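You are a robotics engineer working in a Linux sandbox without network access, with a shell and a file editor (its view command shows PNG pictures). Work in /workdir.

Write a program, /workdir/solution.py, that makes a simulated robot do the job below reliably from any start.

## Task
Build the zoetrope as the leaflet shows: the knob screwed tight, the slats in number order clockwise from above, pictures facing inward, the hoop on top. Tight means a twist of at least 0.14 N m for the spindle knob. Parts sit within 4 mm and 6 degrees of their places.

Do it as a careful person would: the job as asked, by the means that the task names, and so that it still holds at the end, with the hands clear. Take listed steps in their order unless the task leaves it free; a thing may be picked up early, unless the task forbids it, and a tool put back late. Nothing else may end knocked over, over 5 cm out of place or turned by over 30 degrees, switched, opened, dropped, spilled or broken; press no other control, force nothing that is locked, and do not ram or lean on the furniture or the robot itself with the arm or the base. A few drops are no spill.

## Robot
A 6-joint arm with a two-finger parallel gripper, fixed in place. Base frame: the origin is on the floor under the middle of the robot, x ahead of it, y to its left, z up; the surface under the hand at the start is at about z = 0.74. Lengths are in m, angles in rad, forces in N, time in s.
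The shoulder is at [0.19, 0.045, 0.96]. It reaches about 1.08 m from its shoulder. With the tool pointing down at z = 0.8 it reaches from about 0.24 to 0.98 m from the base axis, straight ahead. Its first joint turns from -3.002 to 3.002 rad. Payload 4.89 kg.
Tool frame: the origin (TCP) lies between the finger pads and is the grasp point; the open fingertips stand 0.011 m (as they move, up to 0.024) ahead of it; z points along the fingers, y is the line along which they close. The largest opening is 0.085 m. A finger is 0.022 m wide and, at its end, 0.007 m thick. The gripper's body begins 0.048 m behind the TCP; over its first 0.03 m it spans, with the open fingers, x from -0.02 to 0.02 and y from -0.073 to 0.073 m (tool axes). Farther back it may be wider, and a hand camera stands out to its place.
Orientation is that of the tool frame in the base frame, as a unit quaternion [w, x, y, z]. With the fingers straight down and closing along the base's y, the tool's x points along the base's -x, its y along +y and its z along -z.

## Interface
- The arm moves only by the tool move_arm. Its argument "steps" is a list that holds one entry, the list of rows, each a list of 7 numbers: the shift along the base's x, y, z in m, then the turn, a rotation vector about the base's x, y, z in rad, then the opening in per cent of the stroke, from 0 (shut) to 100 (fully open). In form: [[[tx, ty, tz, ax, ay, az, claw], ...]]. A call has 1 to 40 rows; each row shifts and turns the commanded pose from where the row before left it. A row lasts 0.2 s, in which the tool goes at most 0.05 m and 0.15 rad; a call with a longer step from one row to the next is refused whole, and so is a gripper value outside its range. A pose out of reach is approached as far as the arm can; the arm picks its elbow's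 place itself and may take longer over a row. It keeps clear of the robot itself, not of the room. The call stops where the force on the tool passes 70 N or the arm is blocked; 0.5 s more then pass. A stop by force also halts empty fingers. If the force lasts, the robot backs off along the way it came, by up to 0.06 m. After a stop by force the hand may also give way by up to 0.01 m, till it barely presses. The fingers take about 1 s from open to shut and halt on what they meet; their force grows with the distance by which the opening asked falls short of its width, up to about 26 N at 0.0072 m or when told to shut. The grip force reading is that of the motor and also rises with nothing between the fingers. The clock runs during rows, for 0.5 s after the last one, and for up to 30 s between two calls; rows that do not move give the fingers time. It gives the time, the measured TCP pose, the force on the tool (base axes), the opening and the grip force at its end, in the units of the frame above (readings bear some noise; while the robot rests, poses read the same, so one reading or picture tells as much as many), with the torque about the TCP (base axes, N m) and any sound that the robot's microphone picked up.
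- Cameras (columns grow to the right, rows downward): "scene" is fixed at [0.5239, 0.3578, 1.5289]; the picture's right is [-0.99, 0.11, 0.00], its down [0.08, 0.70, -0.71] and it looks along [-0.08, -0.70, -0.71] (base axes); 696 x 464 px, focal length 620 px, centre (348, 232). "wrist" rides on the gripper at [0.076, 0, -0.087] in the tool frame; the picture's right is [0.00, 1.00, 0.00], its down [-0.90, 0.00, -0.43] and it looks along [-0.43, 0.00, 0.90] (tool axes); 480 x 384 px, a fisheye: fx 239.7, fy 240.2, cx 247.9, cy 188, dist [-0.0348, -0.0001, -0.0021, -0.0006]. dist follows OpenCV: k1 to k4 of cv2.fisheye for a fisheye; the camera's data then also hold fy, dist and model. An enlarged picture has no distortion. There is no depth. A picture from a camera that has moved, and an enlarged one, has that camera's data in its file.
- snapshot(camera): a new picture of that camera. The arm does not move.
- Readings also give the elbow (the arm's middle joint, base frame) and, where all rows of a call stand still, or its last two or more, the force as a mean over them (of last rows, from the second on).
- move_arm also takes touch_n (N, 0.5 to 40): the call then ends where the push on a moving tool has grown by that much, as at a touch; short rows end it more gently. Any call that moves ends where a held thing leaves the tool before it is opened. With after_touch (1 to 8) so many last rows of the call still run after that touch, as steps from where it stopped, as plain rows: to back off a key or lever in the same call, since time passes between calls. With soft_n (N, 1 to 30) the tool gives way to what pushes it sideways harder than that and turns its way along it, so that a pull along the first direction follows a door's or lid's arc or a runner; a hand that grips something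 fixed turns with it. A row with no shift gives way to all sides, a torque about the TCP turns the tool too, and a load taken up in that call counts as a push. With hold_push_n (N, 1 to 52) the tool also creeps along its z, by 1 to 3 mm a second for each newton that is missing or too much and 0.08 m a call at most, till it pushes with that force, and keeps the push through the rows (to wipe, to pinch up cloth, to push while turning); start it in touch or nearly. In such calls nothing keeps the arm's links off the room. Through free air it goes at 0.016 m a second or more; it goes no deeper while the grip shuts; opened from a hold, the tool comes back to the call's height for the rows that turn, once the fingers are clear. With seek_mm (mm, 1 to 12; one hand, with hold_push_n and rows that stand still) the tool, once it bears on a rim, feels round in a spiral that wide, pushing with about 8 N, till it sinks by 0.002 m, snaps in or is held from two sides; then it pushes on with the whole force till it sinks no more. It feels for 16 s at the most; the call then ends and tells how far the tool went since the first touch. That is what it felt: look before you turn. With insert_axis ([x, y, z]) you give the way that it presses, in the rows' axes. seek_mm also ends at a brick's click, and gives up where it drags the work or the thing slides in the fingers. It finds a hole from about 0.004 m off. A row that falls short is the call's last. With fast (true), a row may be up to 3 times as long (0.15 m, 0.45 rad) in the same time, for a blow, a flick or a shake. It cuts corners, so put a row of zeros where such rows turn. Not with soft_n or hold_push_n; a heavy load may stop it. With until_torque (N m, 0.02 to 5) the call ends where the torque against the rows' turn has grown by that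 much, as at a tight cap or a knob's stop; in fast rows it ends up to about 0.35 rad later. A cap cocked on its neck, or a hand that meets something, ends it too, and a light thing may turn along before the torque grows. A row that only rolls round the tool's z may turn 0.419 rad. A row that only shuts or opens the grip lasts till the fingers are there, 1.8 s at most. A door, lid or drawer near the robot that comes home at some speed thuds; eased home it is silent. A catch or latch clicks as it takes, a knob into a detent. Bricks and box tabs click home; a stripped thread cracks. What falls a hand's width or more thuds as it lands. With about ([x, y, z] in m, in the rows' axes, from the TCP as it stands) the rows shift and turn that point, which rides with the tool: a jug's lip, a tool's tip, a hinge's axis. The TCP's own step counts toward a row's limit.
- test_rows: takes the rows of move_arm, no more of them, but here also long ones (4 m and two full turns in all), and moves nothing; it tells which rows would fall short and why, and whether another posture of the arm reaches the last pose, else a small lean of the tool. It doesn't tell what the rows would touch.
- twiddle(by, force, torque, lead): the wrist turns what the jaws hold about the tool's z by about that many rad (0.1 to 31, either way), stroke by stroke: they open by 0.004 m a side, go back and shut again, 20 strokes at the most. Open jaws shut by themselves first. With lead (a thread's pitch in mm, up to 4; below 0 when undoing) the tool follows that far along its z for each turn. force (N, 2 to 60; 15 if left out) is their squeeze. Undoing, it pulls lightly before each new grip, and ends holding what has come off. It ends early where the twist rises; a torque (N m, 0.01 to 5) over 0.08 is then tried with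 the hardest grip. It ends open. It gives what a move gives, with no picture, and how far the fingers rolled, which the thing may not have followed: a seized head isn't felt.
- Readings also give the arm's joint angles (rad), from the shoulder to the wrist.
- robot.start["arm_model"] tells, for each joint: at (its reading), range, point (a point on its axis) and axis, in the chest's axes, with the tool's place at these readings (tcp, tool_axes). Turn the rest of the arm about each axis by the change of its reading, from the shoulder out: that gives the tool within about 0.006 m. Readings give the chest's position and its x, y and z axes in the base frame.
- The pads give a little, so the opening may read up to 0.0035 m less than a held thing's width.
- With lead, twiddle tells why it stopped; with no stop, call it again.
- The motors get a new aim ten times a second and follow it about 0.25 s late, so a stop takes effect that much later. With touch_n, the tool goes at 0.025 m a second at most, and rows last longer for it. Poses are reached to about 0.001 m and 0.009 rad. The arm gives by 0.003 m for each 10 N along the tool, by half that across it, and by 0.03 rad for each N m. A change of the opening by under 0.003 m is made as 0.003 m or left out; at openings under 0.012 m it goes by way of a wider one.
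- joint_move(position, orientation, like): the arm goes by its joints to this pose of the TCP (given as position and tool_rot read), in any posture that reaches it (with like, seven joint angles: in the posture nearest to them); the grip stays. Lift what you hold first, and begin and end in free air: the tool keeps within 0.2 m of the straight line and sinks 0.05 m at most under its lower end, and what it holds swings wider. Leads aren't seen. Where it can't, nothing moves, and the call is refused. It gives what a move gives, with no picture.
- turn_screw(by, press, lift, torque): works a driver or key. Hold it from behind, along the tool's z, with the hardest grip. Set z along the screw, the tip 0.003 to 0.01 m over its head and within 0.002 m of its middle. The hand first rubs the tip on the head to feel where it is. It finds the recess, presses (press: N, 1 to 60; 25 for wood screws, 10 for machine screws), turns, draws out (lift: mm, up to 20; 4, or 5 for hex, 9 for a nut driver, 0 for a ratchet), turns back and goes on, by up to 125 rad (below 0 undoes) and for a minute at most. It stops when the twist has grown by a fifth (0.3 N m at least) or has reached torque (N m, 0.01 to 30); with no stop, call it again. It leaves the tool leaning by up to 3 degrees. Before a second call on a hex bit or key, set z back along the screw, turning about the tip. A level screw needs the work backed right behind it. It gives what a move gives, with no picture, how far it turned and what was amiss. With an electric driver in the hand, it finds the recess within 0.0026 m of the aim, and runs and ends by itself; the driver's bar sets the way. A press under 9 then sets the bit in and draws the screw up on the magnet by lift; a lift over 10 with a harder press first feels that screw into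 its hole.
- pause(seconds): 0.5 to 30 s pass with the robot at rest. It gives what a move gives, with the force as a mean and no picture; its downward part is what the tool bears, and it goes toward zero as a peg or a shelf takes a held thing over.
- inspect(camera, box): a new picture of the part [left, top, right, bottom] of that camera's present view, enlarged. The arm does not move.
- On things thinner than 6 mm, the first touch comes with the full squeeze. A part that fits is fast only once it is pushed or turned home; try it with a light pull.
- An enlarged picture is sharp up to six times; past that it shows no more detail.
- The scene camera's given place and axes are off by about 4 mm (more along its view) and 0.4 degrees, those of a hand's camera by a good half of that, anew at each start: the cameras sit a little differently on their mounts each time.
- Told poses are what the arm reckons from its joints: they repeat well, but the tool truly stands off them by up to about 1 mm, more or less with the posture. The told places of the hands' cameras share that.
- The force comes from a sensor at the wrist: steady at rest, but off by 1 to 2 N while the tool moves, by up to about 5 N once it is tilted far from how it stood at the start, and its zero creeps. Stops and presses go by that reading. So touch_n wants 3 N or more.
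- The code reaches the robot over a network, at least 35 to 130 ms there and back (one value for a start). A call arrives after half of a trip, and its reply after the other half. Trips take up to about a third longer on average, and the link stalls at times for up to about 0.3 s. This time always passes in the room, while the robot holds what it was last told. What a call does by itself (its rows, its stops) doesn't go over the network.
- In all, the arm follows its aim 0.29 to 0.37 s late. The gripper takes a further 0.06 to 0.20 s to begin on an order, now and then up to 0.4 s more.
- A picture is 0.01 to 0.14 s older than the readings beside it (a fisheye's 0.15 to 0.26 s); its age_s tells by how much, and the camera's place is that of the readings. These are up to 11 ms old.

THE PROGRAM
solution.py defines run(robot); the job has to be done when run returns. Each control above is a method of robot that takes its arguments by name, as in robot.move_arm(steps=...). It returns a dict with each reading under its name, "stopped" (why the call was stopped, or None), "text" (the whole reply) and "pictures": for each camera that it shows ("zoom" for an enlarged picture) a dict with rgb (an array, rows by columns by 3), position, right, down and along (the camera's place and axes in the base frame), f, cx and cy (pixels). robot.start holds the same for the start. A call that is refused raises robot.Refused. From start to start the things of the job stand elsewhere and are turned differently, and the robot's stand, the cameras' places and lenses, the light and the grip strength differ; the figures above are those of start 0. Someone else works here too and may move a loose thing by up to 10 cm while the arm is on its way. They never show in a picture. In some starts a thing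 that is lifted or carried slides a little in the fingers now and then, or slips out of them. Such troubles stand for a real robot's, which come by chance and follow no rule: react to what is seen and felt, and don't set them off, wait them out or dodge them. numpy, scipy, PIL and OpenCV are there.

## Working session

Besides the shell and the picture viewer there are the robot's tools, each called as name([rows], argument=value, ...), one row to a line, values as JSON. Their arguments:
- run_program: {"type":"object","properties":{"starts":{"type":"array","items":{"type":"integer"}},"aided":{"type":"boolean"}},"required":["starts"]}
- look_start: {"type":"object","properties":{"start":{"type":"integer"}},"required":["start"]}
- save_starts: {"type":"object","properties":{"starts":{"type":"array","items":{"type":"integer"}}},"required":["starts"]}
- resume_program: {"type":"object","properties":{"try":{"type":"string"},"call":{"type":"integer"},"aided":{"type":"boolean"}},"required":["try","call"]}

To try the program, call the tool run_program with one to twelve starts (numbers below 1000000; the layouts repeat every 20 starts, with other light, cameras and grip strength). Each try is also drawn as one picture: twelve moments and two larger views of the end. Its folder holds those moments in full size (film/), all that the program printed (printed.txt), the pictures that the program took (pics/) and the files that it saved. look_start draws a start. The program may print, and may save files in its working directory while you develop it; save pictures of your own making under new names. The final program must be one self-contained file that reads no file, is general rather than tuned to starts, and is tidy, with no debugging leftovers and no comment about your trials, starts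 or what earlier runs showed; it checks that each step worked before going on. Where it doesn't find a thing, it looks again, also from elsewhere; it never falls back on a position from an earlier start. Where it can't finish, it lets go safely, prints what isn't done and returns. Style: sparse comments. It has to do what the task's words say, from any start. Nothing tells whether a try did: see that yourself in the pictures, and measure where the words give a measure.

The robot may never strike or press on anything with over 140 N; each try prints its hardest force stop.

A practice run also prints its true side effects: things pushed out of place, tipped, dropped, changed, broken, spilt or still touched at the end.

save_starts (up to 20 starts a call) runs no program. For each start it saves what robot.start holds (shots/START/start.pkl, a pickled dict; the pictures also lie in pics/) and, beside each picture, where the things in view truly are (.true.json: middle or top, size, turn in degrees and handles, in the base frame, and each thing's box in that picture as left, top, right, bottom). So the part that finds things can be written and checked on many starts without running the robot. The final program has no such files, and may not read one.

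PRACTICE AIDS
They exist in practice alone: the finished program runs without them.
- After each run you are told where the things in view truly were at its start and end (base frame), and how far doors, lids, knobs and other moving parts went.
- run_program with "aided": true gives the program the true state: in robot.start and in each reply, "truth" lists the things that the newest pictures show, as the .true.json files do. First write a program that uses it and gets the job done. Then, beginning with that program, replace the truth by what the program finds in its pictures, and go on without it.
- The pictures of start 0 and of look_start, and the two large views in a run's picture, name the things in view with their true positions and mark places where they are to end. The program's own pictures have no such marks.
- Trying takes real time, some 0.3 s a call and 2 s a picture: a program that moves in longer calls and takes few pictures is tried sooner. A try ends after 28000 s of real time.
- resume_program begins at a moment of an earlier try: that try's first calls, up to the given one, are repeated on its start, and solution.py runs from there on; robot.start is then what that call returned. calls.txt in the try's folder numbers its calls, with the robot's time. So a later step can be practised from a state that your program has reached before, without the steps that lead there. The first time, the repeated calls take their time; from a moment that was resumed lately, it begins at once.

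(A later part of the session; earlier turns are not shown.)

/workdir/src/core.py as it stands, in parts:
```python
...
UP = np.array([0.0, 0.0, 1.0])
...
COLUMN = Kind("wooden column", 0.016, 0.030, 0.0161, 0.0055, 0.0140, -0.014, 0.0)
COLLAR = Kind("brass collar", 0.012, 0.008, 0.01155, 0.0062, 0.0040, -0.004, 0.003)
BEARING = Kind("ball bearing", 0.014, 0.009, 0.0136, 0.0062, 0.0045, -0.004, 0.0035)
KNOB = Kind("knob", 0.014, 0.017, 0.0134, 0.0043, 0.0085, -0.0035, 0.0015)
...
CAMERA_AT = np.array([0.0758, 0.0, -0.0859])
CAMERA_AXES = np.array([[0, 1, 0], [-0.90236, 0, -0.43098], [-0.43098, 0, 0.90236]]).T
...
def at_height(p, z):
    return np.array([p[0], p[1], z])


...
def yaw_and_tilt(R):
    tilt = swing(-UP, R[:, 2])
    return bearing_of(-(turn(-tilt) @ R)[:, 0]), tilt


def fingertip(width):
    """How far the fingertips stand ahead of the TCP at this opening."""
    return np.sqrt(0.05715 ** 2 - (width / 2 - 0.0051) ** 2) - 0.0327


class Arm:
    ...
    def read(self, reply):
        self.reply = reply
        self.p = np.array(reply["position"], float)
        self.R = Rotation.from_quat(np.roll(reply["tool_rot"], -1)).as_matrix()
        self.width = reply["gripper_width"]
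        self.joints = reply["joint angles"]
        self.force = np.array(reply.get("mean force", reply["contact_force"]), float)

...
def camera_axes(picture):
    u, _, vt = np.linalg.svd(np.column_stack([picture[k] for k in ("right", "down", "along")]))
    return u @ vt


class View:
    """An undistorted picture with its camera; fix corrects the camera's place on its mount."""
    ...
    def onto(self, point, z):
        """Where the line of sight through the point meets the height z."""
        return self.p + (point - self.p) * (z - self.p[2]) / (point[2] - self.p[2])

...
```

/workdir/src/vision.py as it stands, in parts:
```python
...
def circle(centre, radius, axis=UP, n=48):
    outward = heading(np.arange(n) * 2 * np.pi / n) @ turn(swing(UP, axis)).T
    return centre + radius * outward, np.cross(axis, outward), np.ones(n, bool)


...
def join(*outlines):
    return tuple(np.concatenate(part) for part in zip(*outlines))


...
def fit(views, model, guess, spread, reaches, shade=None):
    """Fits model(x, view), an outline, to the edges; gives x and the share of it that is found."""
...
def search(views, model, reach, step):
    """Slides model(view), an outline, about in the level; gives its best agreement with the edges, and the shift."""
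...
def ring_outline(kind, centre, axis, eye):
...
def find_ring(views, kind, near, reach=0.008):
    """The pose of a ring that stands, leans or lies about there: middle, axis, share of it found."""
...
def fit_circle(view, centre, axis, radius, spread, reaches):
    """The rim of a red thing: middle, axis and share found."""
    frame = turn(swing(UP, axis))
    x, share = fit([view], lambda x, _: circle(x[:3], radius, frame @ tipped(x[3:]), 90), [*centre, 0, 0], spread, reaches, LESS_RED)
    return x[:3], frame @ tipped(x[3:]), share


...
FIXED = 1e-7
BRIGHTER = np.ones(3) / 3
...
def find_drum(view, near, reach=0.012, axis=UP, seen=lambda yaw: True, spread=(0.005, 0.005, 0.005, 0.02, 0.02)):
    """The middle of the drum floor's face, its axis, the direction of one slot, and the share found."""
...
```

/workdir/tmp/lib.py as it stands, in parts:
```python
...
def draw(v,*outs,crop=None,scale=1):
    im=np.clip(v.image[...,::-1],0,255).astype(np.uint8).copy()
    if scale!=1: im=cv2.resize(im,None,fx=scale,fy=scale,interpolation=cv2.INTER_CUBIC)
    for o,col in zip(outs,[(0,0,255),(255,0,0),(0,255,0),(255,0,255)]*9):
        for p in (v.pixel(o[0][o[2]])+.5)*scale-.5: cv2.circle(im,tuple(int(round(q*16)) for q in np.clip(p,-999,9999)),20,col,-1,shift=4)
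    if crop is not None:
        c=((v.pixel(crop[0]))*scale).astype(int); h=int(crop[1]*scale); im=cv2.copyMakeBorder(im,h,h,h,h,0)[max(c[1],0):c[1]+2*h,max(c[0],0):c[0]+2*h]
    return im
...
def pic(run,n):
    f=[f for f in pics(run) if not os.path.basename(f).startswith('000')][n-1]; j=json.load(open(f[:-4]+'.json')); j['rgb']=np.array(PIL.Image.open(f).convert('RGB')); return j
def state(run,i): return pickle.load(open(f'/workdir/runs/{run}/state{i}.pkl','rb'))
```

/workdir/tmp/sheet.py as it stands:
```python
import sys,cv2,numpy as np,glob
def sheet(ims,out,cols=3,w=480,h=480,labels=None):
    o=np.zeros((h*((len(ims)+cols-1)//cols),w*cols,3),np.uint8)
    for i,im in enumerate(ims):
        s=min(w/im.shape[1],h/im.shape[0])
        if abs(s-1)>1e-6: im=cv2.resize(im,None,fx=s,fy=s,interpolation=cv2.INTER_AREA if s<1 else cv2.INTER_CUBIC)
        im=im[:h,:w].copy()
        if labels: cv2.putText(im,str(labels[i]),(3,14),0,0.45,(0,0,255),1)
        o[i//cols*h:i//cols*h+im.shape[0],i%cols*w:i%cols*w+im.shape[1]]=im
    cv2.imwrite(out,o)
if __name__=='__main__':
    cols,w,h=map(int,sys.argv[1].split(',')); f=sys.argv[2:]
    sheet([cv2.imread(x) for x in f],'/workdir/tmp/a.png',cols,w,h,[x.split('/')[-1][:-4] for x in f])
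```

```bash
cd /workdir && grep -v '] pic' runs/016_start1/notes.txt | cut -c1-620
```

```text
[c0 p0] == finding the parts 0
[c7 p3] spots [([0.718, -0.331], [22, 11, 4, 0]), ([0.548, -0.305], [20, 7, 0, 21]), ([0.688, -0.291], [23, 9, 1, 29])] 65
[c7 p3] spots [([0.723, -0.328], [19, 9, 2, 0]), ([0.549, -0.304], [17, 6, 1, 25]), ([0.691, -0.29], [27, 9, 1, 35]), ([0.755, -0.176], [6, 2, 25, 46])] 85
[c10 p4] drum [array([ 0.6113, -0.1166,  0.7625]), array([ 0.0006, -0.0015,  1.    ]), np.float64(0.20937980460853364)] 1.0
[c21 p9] tip - rim [0.25 0.  ]
[c21 p9] fix [ 0.0018  0.0002 -0.0043 -0.0008 -0.0024  0.0008] [ 0.4024 -0.4104  0.7482] [ 0.6102 -0.115   0.7665] 1.0
[c21 p9] == the column 17
[c26 p11] examine [0.22 0.97 0.33 0.38] [ 0.7533 -0.1737  0.7551] [ 0.01 -0.01  1.  ]
[c31 p13] examine [0.24 0.27 0.42 0.7 ] [ 0.7217 -0.3282  0.7494] [ 0.02 -0.01  1.  ]
[c36 p15] examine [0.25 0.95 0.27 0.42] [ 0.5477 -0.3029  0.7547] [ 0. -0.  1.]
[c39 p16] spots [([0.723, -0.328], [18, 8, 1, 2]), ([0.547, -0.304], [21, 1, 100, 121]), ([0.689, -0.29], [28, 9, 1, 37]), ([0.755, -0.174], [13, 5, 2, 24])] 111
[c44 p18] examine [0.23 0.96 0.29 0.39] [ 0.5479 -0.3032  0.7548] [ 0. -0.  1.]
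[c49 p20] examine [0.26 0.25 0.44 0.65] [ 0.7218 -0.3284  0.7495] [ 0.03 -0.    1.  ]
[c54 p22] examine [0.23 0.39 0.89 0.4 ] [ 0.6885 -0.2897  0.7553] [-0.01  0.    1.  ]
[c57 p23] spots [([0.721, -0.329], [19, 9, 3, 0]), ([0.547, -0.305], [18, 7, 1, 26]), ([0.689, -0.291], [26, 9, 1, 32]), ([0.755, -0.175], [6, 2, 24, 44])] 120
[c62 p25] examine [0.24 0.96 0.34 0.42] [ 0.7537 -0.1739  0.7547] [ 0.   -0.01  1.  ]
[c67 p27] examine [0.28 0.26 0.42 0.68] [ 0.7218 -0.3282  0.7494] [ 0.03 -0.01  1.  ]
[c72 p29] examine [0.24 0.97 0.29 0.37] [ 0.5478 -0.3029  0.7546] [ 0.01 -0.    1.  ]
[c78 p30] spots [([0.548, -0.303], [99, 0, 99, 99, 99]), ([0.721, -0.33], [20, 7, 0, 5]), ([0.687, -0.29], [28, 9, 1, 38]), ([0.753, -0.174], [17, 7, 1, 29])] 149
[c83 p32] examine [0.29 0.28 0.42 0.68] [ 0.7218 -0.3283  0.7497] [ 0.02 -0.    1.  ]
[c88 p34] examine [0.23 0.96 0.31 0.39] [ 0.7536 -0.1737  0.7549] [-0. -0.  1.]
[c93 p36] examine [0.23 0.4  0.91 0.38] [ 0.6885 -0.2896  0.7555] [-0.01  0.    1.  ]
[c99 p37] spots [([0.548, -0.303], [99, 0, 99, 99, 99]), ([0.722, -0.328], [99, 99, 99, 0, 99]), ([0.754, -0.174], [99, 0, 99, 99, 99]), ([0.688, -0.29], [99, 99, 0, 99, 99])] 414
[c102 p38] spots [([0.548, -0.303], [99, 0, 99, 99, 99]), ([0.722, -0.328], [99, 99, 99, 0, 99]), ([0.754, -0.174], [99, 0, 99, 99, 99]), ([0.688, -0.29], [99, 99, 0, 99, 99])] 655
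[c105 p39] spots [([0.754, -0.174], [99, 0, 99, 99, 99]), ([0.719, -0.329], [22, 11, 4, 0]), ([0.549, -0.303], [17, 6, 1, 25]), ([0.691, -0.289], [24, 9, 2, 35])] 681
[c110 p41] examine [0.27 0.27 0.4  0.68] [ 0.7218 -0.3285  0.7497] [ 0.01 -0.01  1.  ]
[c115 p43] examine [0.24 0.96 0.27 0.41] [ 0.5479 -0.303   0.7546] [ 0. -0.  1.]
[c120 p45] examine [0.23 0.37 0.89 0.4 ] [ 0.6884 -0.2896  0.7552] [ 0. -0.  1.]
[c126 p46] spots [([0.754, -0.174], [99, 0, 99, 99, 99]), ([0.722, -0.329], [99, 99, 99, 0, 99]), ([0.548, -0.303], [99, 0, 99, 99, 99]), ([0.688, -0.29], [99, 99, 0, 99, 99])] 936
[c129 p47] spots [([0.754, -0.174], [99, 0, 99, 99, 99]), ([0.722, -0.329], [99, 99, 99, 0, 99]), ([0.548, -0.303], [99, 0, 99, 99, 99]), ([0.688, -0.29], [99, 99, 0, 99, 99])] 1206
[c132 p48] spots [([0.754, -0.174], [99, 0, 99, 99, 99]), ([0.722, -0.329], [99, 99, 99, 0, 99]), ([0.548, -0.303], [99, 0, 99, 99, 99]), ([0.688, -0.29], [99, 99, 0, 99, 99]), ([0.349, -0.244], [1, 11, 28, 40])] 1363
[c137 p50] examine [0.83 0.26 0.42 0.37] [ 0.3482 -0.2433  0.7573] [ 0.   -0.01  1.  ]
[c138 p50] grasp 0.07 yaw 2.79 lean 0.0 crowd 0.0
[c142 p50] grip 0.032 [ 0.4 -0.3 -0.6] [ 0.1 -0.3  0.3]
[c147 p51] in hand [-1.7  0.2 -0. ] [-0.004 -0.     0.   ] 0.74
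[c149 p51] feel [0, 0] True [ 0.7 -0.5 -0.7] [ 0.2 -0.3 -0.1]
[c152 p51] feel [1.1, 0] True [ 1.6 -0.7 -0.3] [-0.1  0.  -0.2]
[c155 p51] feel [0, -1.1] True [ 0.8 -1.6 -0.3] [-0.1  0.  -0.4]
[c158 p51] feel [-2.5, 0] False [-1.7 -0.8 57.4] [1.1 0.5 0.6]
[c159 p51] seek [  1.1  -1.  -22.4] [1.39 0.06 2.29] 11.0 None {'clock': 194.9, 'mean force': [1.39, 0.06, 2.29], 'wrist_torque': [-0.09, 0.03, 0.01], 'gripper_width': 0.032, 'finger_force': 42.7, "joints allow a turn about the tool's z of": [2.793, -3.142], 'the tool went since the first touch': [0.0028, 0.0002, -0.0798]}
[c162 p51] feel [1.5, 2.5] False [ 0.9  2.1 57.7] [ 0.3 -1.3  0.1]
[c163 p51] seek [  1.1  -0.9 -21.5] [ 0.06 -0.92  2.06] 10.6 None {'clock': 210.3, 'mean force': [0.06, -0.92, 2.06], 'wrist_torque': [-0.05, 0.0, 0.0], 'gripper_width': 0.032, 'finger_force': 42.9, "joints allow a turn about the tool's z of": [2.793, -3.142], 'the tool went since the first touch': [0.0004, -0.0034, -0.0792]}
[c166 p51] feel [0, 0] False [ 0.2  0.  38.7] [-0.3 -0.4 -0.5]
[c167 p51] STOPPED move_arm stopped in row 5: it sank and bears again, or is held from two sides; the commanded pose is now the measured one
[c167 p51] seek [ -0.8   0.  -27.2] [ 0.3  -0.82  3.45] 13.9 stopped in row 5: it sank and bears again, or is held from two sides; the commanded pose is now the measured one {'clock': 229.8, 'mean force': [0.3, -0.82, 3.45], 'wrist_torque': [0.01, 0.01, -0.02], 'gripper_width': 0.032, 'finger_force': 42.7, "joints allow a turn about the tool's z of": [2.793, -3.142], 'the tool went since the first touch': [-0.0012, 0.0002, 0.0001], 'stopped in row 5': 'it sank and bears again, or is held from two sides; the commanded pose is now the measured one'}
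[c172 p52] seat [-1.4  1.7  1. ] 0.61
```

```bash
cd /workdir && cat >> tmp/lib.py <<'E'
import re
def shot(run,n):
    """picture n as the program saw it, with tcp p and R"""
    j=pic(run,n); txt=open(f'/workdir/runs/{run}/notes.txt').read(); m=re.search(rf' p{n}\] pic (\[.*?\])',txt)
    if m: j['p']=np.array(eval(m.group(1))); j['R']=camera_axes(j)@CAMERA_AXES.T; j['position']=j['p']+j['R']@CAMERA_AT
    return j
E
cat > tmp/u8.py <<'E'
from lib import *
r='016_start1'; S=state(r,1); fix=S['fix']; D=np.array([0.6102,-0.115,0.766])
for n in (4,5,6,7,8,9,10,11,49,50,51,52): c=shot(r,n); print(n,c['p'],round(c['f']),np.round(yaw_and_tilt(c['R'])[0],3),yaw_and_tilt(c['R'])[1]*1e3,c['age_s'])
for n in (4,5,6,7,8):
    v=View(shot(r,n),fix); c,a,y,s=find_drum(v,D,0.004); print(n,(c-D)*1e3,a,round(y,4),round(s,2))
V=[View(shot(r,n),fix) for n in(10,11)]
c,a,s=find_ring(V,COLLAR,np.array([0.7535,-0.174,0.752])); print(c,a,s)
ims=[draw(v,ring_outline(COLLAR,c,a,v.p),crop=(c,80),scale=3) for v in V]
for v in V:
    x,s=fit([v],lambda x,_:join(circle(at_height(x,0.756),x[2]),circle(at_height(x,0.756),x[3])),[*v.onto(c+0.004*UP,0.756)[:2],0.01155,0.0062],[.002,.002,.0003,.0003],(3,2,2)); print(x*1e3,s)
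v=View(shot(r,51),fix); c=shot(r,51); P=c['p']+c['R']@[0,0,fingertip(0.032)]
ims.append(draw(v,ring_outline(COLUMN,P,UP,v.p)))
sheet(ims,'tmp/a.png',3,480,480)
E
python3 tmp/u8.py
```

```text
4 [ 0.6131 -0.1135  0.8996] 554 -0.185 [ 2.7977  0.2566 -0.    ] 0.227
5 [ 0.6111 -0.1162  1.0127] 803 -0.185 [ 2.8123  0.9311 -0.    ] 0.213
6 [ 0.6383 -0.1294  0.8722] 500 1.111 [-0.2207 -2.4442  0.    ] 0.239
7 [ 0.6118 -0.1165  0.8426] 440 -0.188 [-2.0365  0.2656  0.    ] 0.222
8 [ 0.6422 -0.1138  0.8729] 505 -1.488 [ 0.7346 -1.872   0.    ] 0.237
9 [ 0.398  -0.4077  0.9502] 713 -0.795 [ 2.9923 -2.4868  0.    ] 0.241
10 [ 0.755  -0.176   0.8702] 947 -0.826 [ 5.8872  2.2827 -0.    ] 0.23
11 [ 0.7549 -0.1761  0.8702] 981 0.368 [ 2.6769  4.2424 -0.    ] 0.236
49 [ 0.3489 -0.2457  0.8694] 962 0.589 [ 0.0575  2.4359 -0.    ] 0.23
50 [ 0.3489 -0.2457  0.8694] 966 1.789 [-0.5767  0.0222  0.    ] 0.213
51 [ 0.4022 -0.4101  0.9183] 928 -1.306 [-1.7008  0.9979  0.    ] 0.221
52 [ 0.4031 -0.4107  0.906 ] 1404 -0.796 [-1.9614 -2.3582  0.    ] 0.216
4 [-0.0806 -0.1408  0.6326] [0.0003 0.0006 1.    ] 0.2076 1.0
5 [-0.0577  0.0553  0.7492] [0.0008 0.0003 1.    ] 0.2077 1.0
6 [-0.1013  0.0701  0.2768] [-0.0025 -0.0006  1.    ] 0.207 0.93
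7 [-0.06    0.0289  0.5563] [ 0.0004 -0.0003  1.    ] 0.2088 0.88
8 [0.0184 0.026  0.5637] [ 0.0022 -0.0025  1.    ] 0.2088 0.93
[ 0.7534 -0.1737  0.7551] [ 0.0049 -0.0064  1.    ] 0.9536423841059603
[ 754.1423 -174.5621   11.5824    6.1815] 1.0
[ 754.4705 -173.2628   11.5965    6.1846] 1.0
```

View /workdir/tmp/a.png

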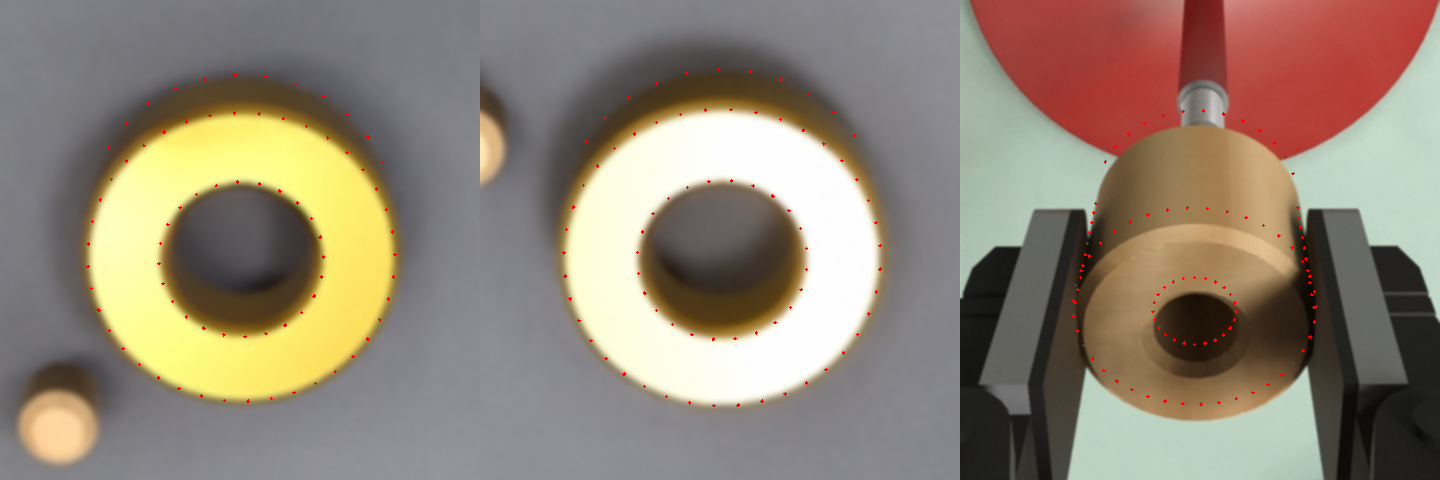

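```bash
cd /workdir && cat > tmp/u9.py <<'E'
from lib import *
r='016_start1'; S=state(r,1); fix=S['fix']; D=np.array([0.6102,-0.115,0.777]); ims=[]
for n in (4,5,6,7,8):
    v=View(shot(r,n),fix)
    x,s=fit([v],lambda x,_:circle(at_height(x,0.777),x[2]),[*D[:2],0.0057],[.002,.002,.0005],(4,3,2,2),BRIGHTER); print(n,(x[:2]-D[:2])*1e3,x[2]*1e3,s,v.centre,v.f)
    if n>5: ims.append(draw(v,circle(D,0.0057),circle(D,0.016),crop=(D,60),scale=4))
for n in(10,11,12,13,14,15,49,50,51): v=View(shot(r,n),fix); print(n,v.centre,v.f,v.told[1].T@shot(r,n)['R'][:,2])
sheet(ims,'tmp/a.png',3,480,480)
E
python3 tmp/u9.py; cat runs/016_start1/pics/$(ls runs/016_start1/pics | grep json | sed -n 13p)
```

```text
4 [ 0.5196 -0.2485] 5.447763504280869 1.0 [231.4 346.6] 554.1
5 [0.4051 0.021 ] 5.44956636333351 1.0 [234.8 451.7] 803.2
6 [-0.0465  0.6126] 5.484218059877077 1.0 [162.5 323.9] 499.5
7 [ 0.695  -0.0867] 5.482407241254804 1.0 [229.5 303.2] 440.0
8 [-0.1856 -0.5997] 5.507402588084512 1.0 [319.  327.4] 505.4
10 [240.9 349.4] 947.2 [ 0.     -0.431   0.9024]
11 [243.5 348.4] 981.0 [-0.     -0.431   0.9024]
12 [236.6 354.1] 970.9 [ 0.     -0.431   0.9024]
13 [248.  355.3] 960.0 [-0.     -0.431   0.9024]
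14 [234.3 348.5] 982.2 [-0.     -0.431   0.9024]
15 [241.2 347.9] 952.5 [-0.     -0.431   0.9024]
49 [230.1 346.8] 962.1 [ 0.     -0.431   0.9024]
50 [245.6 343. ] 966.5 [ 0.     -0.431   0.9024]
51 [245.3 107.4] 927.5 [ 0.     -0.431   0.9024]
{"position": [0.6841, -0.204, 0.9567], "right": [-0.3598, 0.933, 0.004], "down": [0.8438, 0.3235, 0.4283], "along": [0.3983, 0.1575, -0.9037], "f": 981.0, "cx": 244.0, "cy": 348.9, "age_s": 0.236}
```

View /workdir/tmp/a.png

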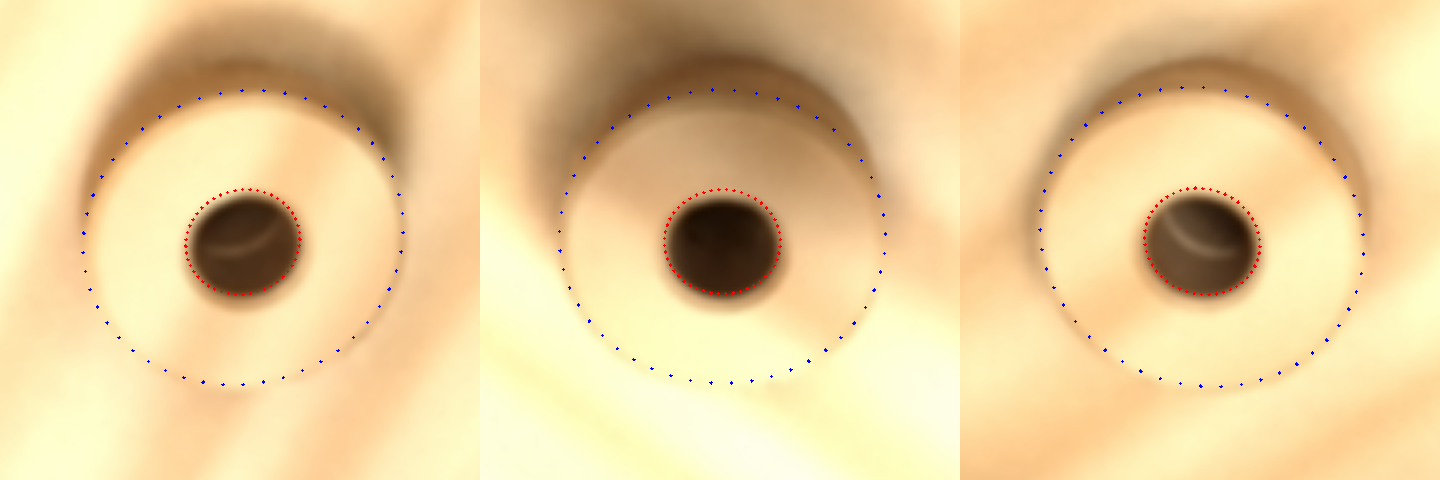

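```bash
cd /workdir && cat > tmp/u10.py <<'E'
from lib import *
r='016_start1'; S=state(r,1); fix=S['fix'].copy()
def ringfree(V,kind,c):
    def model(x,v): return ring_outline(kind._replace(face=x[3],hole=x[4],lower=x[5]),x[:3],UP,v.p)
    return fit(V,model,[*c,kind.face,kind.hole,kind.lower],[.003]*3+[.0005]*3,(4,3,2,2,2))
for dz in(0,0.0025):
  f=fix.copy(); f[:3]+=CAMERA_AXES.T@[0,0,dz]
  for kind,z,ns in((COLLAR,.752,(10,14,17,24,28,33)),(BEARING,.7525,(21,35,44)),(KNOB,.7485,(12,19,26)),(COLUMN,.755,(49,))):
    o=[]
    for n in ns:
        V=[View(shot(r,k),f) for k in(n,n+1)]; c,a,s=find_ring(V,kind,at_height(shot(r,n)['p'],z)); x,s=ringfree(V,kind,c); o.append([x[2]-z,*x[3:],s/1e3])
    print(dz,kind.name,np.mean(o,0)*1e3,np.std(o,0)[0]*1e3)
  D=np.array([0.6102,-0.115,0.766-dz]); print([round(find_drum(View(shot(r,n),f),D,0.004)[0][2],4) for n in(4,5,6,7,8)])
  v=View(shot(r,9),f); print(fit_circle(v,np.array([.4024,-.4104,.748-dz]),UP,0.07,[.005,.005,.008,FIXED,FIXED],(6,3,2,2)))
  V=[View(shot(r,k),f) for k in(9,52)]
  for v in V:
    t=np.array([.4024,-.4104,.861-dz]); t+=search([v],lambda _:circle(t,0.003,n=24),0.003,0.00025)[1]
    print('tip',fit([v],lambda x,_:circle(x[:3],x[3],n=24),[*t,0.003],[.002,.002,FIXED,.0005],(3,2,2)))
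E
python3 tmp/u10.py
```

```text
0 brass collar [ 2.7879 11.4313  6.0873 -3.6065  0.9559] 0.17597317946040886
0 ball bearing [ 2.8371 13.4403  6.0803 -2.3796  0.9823] 0.11660623977014525
0 knob [ 0.7899 13.2849  4.2752 -2.2315  0.6889] 0.07704214915973391
0 wooden column [  2.3062  16.015    5.4917 -13.1284   0.8474] 0.0
[np.float64(0.7666), np.float64(0.7667), np.float64(0.7663), np.float64(0.7666), np.float64(0.7666)]
(array([ 0.4023, -0.4104,  0.7482]), array([0., 0., 1.]), 1.0)
tip (array([ 0.4025, -0.4104,  0.861 ,  0.0031]), 1.0)
tip (array([ 0.4009, -0.4084,  0.861 ,  0.003 ]), 0.0)
0.0025 brass collar [ 0.2801 11.4321  6.0873 -3.6029  0.957 ] 0.16683615629672174
0.0025 ball bearing [ 0.3476 13.4401  6.0801 -2.3658  0.98  ] 0.11931757399342827
0.0025 knob [-1.7092 13.2901  4.2751 -2.27    0.6852] 0.08981210007807507
0.0025 wooden column [ -0.2173  16.0198   5.4898 -13.1199   0.8526] 0.0
[np.float64(0.7641), np.float64(0.7642), np.float64(0.7638), np.float64(0.7641), np.float64(0.7641)]
(array([ 0.4023, -0.4104,  0.7457]), array([0., 0., 1.]), 1.0)
tip (array([ 0.4026, -0.4104,  0.8585,  0.0031]), 1.0)
tip (array([ 0.4009, -0.4084,  0.8585,  0.003 ]), 0.0)
```

```bash
cd /workdir && cat build.sh && cat src/core.py && cat src/dev.py
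```

```text
#!/bin/bash
# ./build.sh final | ./build.sh [steps-expr [state.pkl]]
cd /workdir
if [ "$1" = final ]; then cat src/core.py src/vision.py src/job.py | grep -v '#DEV' > solution.py
else
 cat src/core.py src/vision.py src/job.py src/dev.py > solution.py
 echo "STEPS=${1:-range(99)}" >> solution.py
 if [ -n "$2" ]; then echo "STATE='$(base64 -w0 $2)'" >> solution.py; else echo "STATE=None" >> solution.py; fi
fi
python3 -m py_compile solution.py && wc -l solution.py
"""Builds the zoetrope: stacks the spindle, tightens the knob, sets the slats, lays the hoop on."""
from collections import namedtuple

import cv2
import numpy as np
from scipy.optimize import linear_sum_assignment
from scipy.spatial.transform import Rotation

UP = np.array([0.0, 0.0, 1.0])
TABLE = 0.74
MAT = TABLE + 0.008

# face and hole: the radii of a ring's upper edges; upper and lower: its edges' heights from its middle;
# depth: how far past its middle the fingertips go.
Kind = namedtuple("Kind", "name radius height face hole upper lower depth")
COLUMN = Kind("wooden column", 0.016, 0.030, 0.0161, 0.0055, 0.0140, -0.014, 0.0)
COLLAR = Kind("brass collar", 0.012, 0.008, 0.01155, 0.0062, 0.0040, -0.004, 0.003)
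BEARING = Kind("ball bearing", 0.014, 0.009, 0.0136, 0.0062, 0.0045, -0.004, 0.0035)
KNOB = Kind("knob", 0.014, 0.017, 0.0134, 0.0043, 0.0085, -0.0035, 0.0015)
BASE_RADIUS, BASE_RIM, SPINDLE_TIP = 0.070, 0.7482, 0.861
DRUM_RADIUS, DRUM_THICK, HUB_RADIUS, DRUM_FACE = 0.087, 0.018, 0.016, 0.8225
SLOT_CIRCLE, SLOT_LONG, SLOT_WIDE, SLOT_DEEP = 0.074, 0.0346, 0.0043, 0.012
SLAT = np.array([0.034, 0.004, 0.090])
SLAT_TOP = DRUM_FACE - SLOT_DEEP + SLAT[2]
HOOP_OUTER, HOOP_INNER, HOOP_HEIGHT, HOOP_LID = 0.0878, 0.066, 0.014, 0.004

STROKE = 0.085
WRIST_RANGE = 2.98
CAMERA_AT = np.array([0.0758, 0.0, -0.0859])
CAMERA_AXES = np.array([[0, 1, 0], [-0.90236, 0, -0.43098], [-0.43098, 0, 0.90236]]).T
CLEAR_OF_FINGERS = 0.08
FISHEYE = dict(f=240.0, cx=247.9, cy=188.0, dist=[-0.0348, -0.0001, -0.0021, -0.0006])


class Trouble(Exception):
    """A step that could not be done."""


def unit(v):
    v = np.asarray(v, float)
    return v / np.maximum(np.linalg.norm(v, axis=-1, keepdims=True), 1e-12)


def wrap(a):
    return (a + np.pi) % (2 * np.pi) - np.pi


def heading(a):
    return np.stack([np.cos(a), np.sin(a), np.zeros_like(a)], -1)


def bearing_of(v):
    return float(np.arctan2(v[1], v[0]))


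def at_height(p, z):
    return np.array([p[0], p[1], z])


def apart(p, q):
    return float(np.hypot(p[0] - q[0], p[1] - q[1]))


def turn(rotvec):
    return Rotation.from_rotvec(rotvec).as_matrix()


def rotvec_of(R):
    return Rotation.from_matrix(R).as_rotvec()


def swing(a, b):
    """The shortest rotation vector that takes the direction a to b."""
    axis = np.cross(a, b)
    return unit(axis) * np.arctan2(np.linalg.norm(axis), np.dot(a, b))


def down(yaw, lean=0.0):
    """Fingers down, the camera looking along yaw; lean raises the camera's side."""
    R = np.column_stack([-heading(yaw), heading(yaw + np.pi / 2), -UP])
    return turn(R[:, 1] * lean) @ R


def yaw_and_tilt(R):
    tilt = swing(-UP, R[:, 2])
    return bearing_of(-(turn(-tilt) @ R)[:, 0]), tilt


def fingertip(width):
    """How far the fingertips stand ahead of the TCP at this opening."""
    return np.sqrt(0.05715 ** 2 - (width / 2 - 0.0051) ** 2) - 0.0327


class Arm:
    def __init__(self, robot):
        self.robot = robot
        self.read(robot.start)
        self.aim = self.p, self.R
        self.claw = float(np.clip(100 * self.width / STROKE, 0, 100))

    def read(self, reply):
        self.reply = reply
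        self.p = np.array(reply["position"], float)
        self.R = Rotation.from_quat(np.roll(reply["tool_rot"], -1)).as_matrix()
        self.width = reply["gripper_width"]
        self.joints = reply["joint angles"]
        self.force = np.array(reply.get("mean force", reply["contact_force"]), float)

    @staticmethod
    def shoulder(p, R):
        wrist = p - 0.242 * R[:, 2] - [0.06, 0, 0]
        return bearing_of(wrist) - np.arcsin(min(1.0, 0.1326 / np.hypot(wrist[0], wrist[1])))

    def wrist(self, p, R):
        """The last joint's angle at this pose."""
        link = np.cross(heading(self.shoulder(p, R) + np.pi / 2), R[:, 2])
        return float(np.arctan2(-link @ R[:, 1], link @ R[:, 0]))

    def rows(self, poses, step, swivel):
        """Rows through the poses, turning the way that the wrist's range allows."""
        (p0, R0), rows = self.aim, []
        roll0 = self.joints[-1] + wrap(self.wrist(p0, R0) - self.joints[-1])
        for p1, R1 in poses:
            (yaw0, tilt0), (yaw1, tilt1) = yaw_and_tilt(R0), yaw_and_tilt(R1)
            roll1 = self.wrist(p1, R1)
            sweep = self.shoulder(p1, R1) - self.shoulder(p0, R0) - (roll1 - roll0)
            sweep += wrap(yaw1 - yaw0 - sweep)
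            bend = np.linalg.norm(tilt1 - tilt0)
            n = int(np.ceil(max(1, np.linalg.norm(p1 - p0) / step, (abs(sweep) + bend) / swivel, bend / 0.15)))
            for s in np.arange(1, n + 1) / n:
                R = turn(tilt0 + s * (tilt1 - tilt0)) @ down(yaw0 + s * sweep)
                rows.append([*((p1 - p0) / n).tolist(), *rotvec_of(R @ R0.T).tolist(), self.claw])
                R0 = R
            p0, roll0 = p1, roll1
            rows += self.still(1) if n > 1 and p1 is not poses[-1][0] else []
        return rows

    def reaches(self, *poses):
        if any(abs(self.wrist(p, R)) > WRIST_RANGE for p, R in poses):
            return False
        rows = self.rows(poses, 0.12, 0.8)
        try:
            return "would fall short" not in self.robot.test_rows(steps=[rows])["text"]
        except self.robot.Refused:
            return False

    def send(self, rows, **options):
        """Runs the rows; False if they were stopped or fell short."""
        for i in range(0, len(rows), 40):
            self.read(self.robot.move_arm(steps=[rows[i:i + 40]], **options))
            p, R = self.aim
            for row in rows[i:i + 40]:
                p, R = p + row[:3], turn(row[3:6]) @ R
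            self.aim = p, R
            if self.reply["stopped"] or "out of reach" in self.reply["text"]:
                self.aim = self.p, self.R
                return False
        return True

    def still(self, n):
        return [[0.0] * 6 + [self.claw]] * n

    def go(self, *poses, step=0.048, rest=0, opening=None):
        if opening is not None:
            self.claw = float(np.clip(100 * opening / STROKE, 0, 100))
        rows = self.rows(poses, step, 0.36)
        fast = any(np.linalg.norm(r[:3]) > 0.0495 or np.linalg.norm(r[3:6]) > 0.148 for r in rows)
        return self.send(rows + self.still(rest), **({"fast": True} if fast else {}))

    def feel(self, p, R, force, step=0.005):
        """Moves gently toward the pose; False where it meets something on the way."""
        return self.send(self.rows([(p, R)], step, 0.1), touch_n=force)

    def seek(self, force, width):
        """Presses down and feels round for the way on."""
        self.read(self.robot.move_arm(steps=[self.still(5)], hold_push_n=force, seek_mm=width, insert_axis=[0, 0, -1]))
        self.aim = self.p, self.aim[1]

    def grip(self, opening):
        self.claw = float(np.clip(100 * opening / STROKE, 0, 100))
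        self.send(self.still(1))
        return self.width


def camera_axes(picture):
    u, _, vt = np.linalg.svd(np.column_stack([picture[k] for k in ("right", "down", "along")]))
    return u @ vt


class View:
    """An undistorted picture with its camera; fix corrects the camera's place on its mount."""

    def __init__(self, picture, fix=np.zeros(6)):
        self.image = cv2.GaussianBlur(np.asarray(picture["rgb"], np.float32), (0, 0), 0.8)
        self.f = picture["f"]
        self.centre = np.array([picture["cx"], picture["cy"]]) - 0.5
        self.told = np.array(picture["position"], float), camera_axes(picture)
        self.grains = {}
        self.correct(fix)

    def correct(self, fix):
        p, axes = self.told
        self.p, self.axes = p + axes @ fix[:3], axes @ turn(fix[3:])

    def pixel(self, points):
        q = (points - self.p) @ self.axes
        return self.centre + self.f * q[..., :2] / np.maximum(q[..., 2:], 1e-3)

    def onto(self, point, z):
        """Where the line of sight through the point meets the height z."""
        return self.p + (point - self.p) * (z - self.p[2]) / (point[2] - self.p[2])

    def grain(self, blur):
        """The direction of the edges, as a vector of twice their normal's angle."""
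        if blur not in self.grains:
            light = np.log(self.image + 25)
            gx, gy = (cv2.Sobel(light, -1, *d, scale=1 / 8) for d in ((1, 0), (0, 1)))
            xx, yy, xy = (gx * gx).mean(-1), (gy * gy).mean(-1), (gx * gy).mean(-1)
            field = np.dstack([xx - yy, 2 * xy]) / (xx + yy + 0.025 ** 2)[..., None]
            self.grains[blur] = cv2.GaussianBlur(field, (0, 0), blur)
        return self.grains[blur]

    def inside(self, pixels, margin=1):
        size = np.array(self.image.shape[1::-1])
        return np.all((pixels >= margin) & (pixels <= size - 1 - margin), -1)

    def sample(self, pixels, image=None):
        image = self.image if image is None else image
        grid = np.asarray(pixels, np.float32)
        flat = np.clip(grid.reshape(-1, grid.shape[-2], 2), -1e4, 1e4)
        out = cv2.remap(image, flat, None, cv2.INTER_LINEAR, borderMode=cv2.BORDER_REPLICATE)
        return out.reshape(grid.shape[:-1] + image.shape[2:])

    def plan(self, centre, half, res):
        """The picture laid on a level plane: colours, where they are valid, and the points."""
        g = np.arange(-half, half + res / 2, res)
        points = centre + np.stack([*np.meshgrid(g, g), np.zeros((len(g), len(g)))], -1)
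        pixels = self.pixel(points)
        return self.sample(pixels), self.inside(pixels), points


def fisheye_pixels(slopes):
    across = np.maximum(np.linalg.norm(slopes, axis=-1, keepdims=True), 1e-9)
    t = np.arctan(across)
    t = t * (1 + sum(k * t ** (2 * i + 2) for i, k in enumerate(FISHEYE["dist"])))
    return np.array([FISHEYE["cx"], FISHEYE["cy"]]) + FISHEYE["f"] * t * slopes / across


def around(centre, radius):
    return centre + radius * heading(np.arange(8) * np.pi / 4)


def hand_picture(arm, points):
    """An enlarged picture of the hand camera that takes in these points."""
    q = ((points - arm.p) @ arm.R - CAMERA_AT) @ CAMERA_AXES
    slopes = np.clip(q[:, :2] / np.maximum(q[:, 2:], 0.01), [-1.5, -0.95], [1.5, 0.9])
    middle, half = (slopes.max(0) + slopes.min(0)) / 2, max(np.ptp(slopes, axis=0).max() / 2, 0.17)
    grid = np.stack(np.meshgrid(*[np.linspace(-half, half, 5)] * 2), -1)
    px = fisheye_pixels(middle + grid)
    box = np.clip([px[:, 0, 0].max(), px[0, :, 1].max(), px[:, -1, 0].min(), px[-1, :, 1].min()], 0, [480, 384] * 2)
    picture = arm.robot.inspect(camera="wrist", box=[int(round(b)) for b in box])["pictures"]["zoom"]
    arm.R = camera_axes(picture) @ CAMERA_AXES.T
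    note('pic', arm.p.tolist())  #DEV
    return dict(picture, position=arm.p + arm.R @ CAMERA_AT)
import pickle,time
np.set_printoptions(suppress=True,linewidth=200,precision=4)
_LOG=[]; _N=[0,0]; _T0=time.time()
def note(*a):
    _LOG.append(f'[c{_N[0]} p{_N[1]}] '+' '.join(str(x) for x in a)); open('notes.txt','a').write(_LOG[-1]+'\n')
class _Robot:
    def __init__(s,r): s.r=r; s.start=r.start; s.Refused=r.Refused
    def __getattr__(s,k):
        f=getattr(s.r,k)
        def g(**a):
            _N[0]+=1; o=f(**a); _N[1]+=k in('inspect','snapshot')
            if o.get('stopped') and 'touch_n' not in a and k!='twiddle': note('STOPPED',k,o['stopped'])
            return o
        return g
def dev_steps(job,steps):
    job.robot=job.arm.robot=_Robot(job.robot); out=[]
    if STATE:
        import base64; d=pickle.loads(base64.b64decode(STATE)); d['spots']=[Spot(p,{(None if k is None else [x for x in LOOKS if x.name==k][0]):v for k,v in c.items()}) for p,c in d['spots']]; job.__dict__.update(d)
    for i,(n,f) in enumerate(steps):
        def g(f=f,i=i):
            d={k:v for k,v in job.__dict__.items() if k not in('robot','arm')}; d['spots']=[(s.place,{(k and k.name):v for k,v in s.costs.items()}) for s in d['spots']]
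            pickle.dump(d,open(f'state{i}.pkl','wb')); f()
        if i in STEPS: out.append((n,g))
    return out
```

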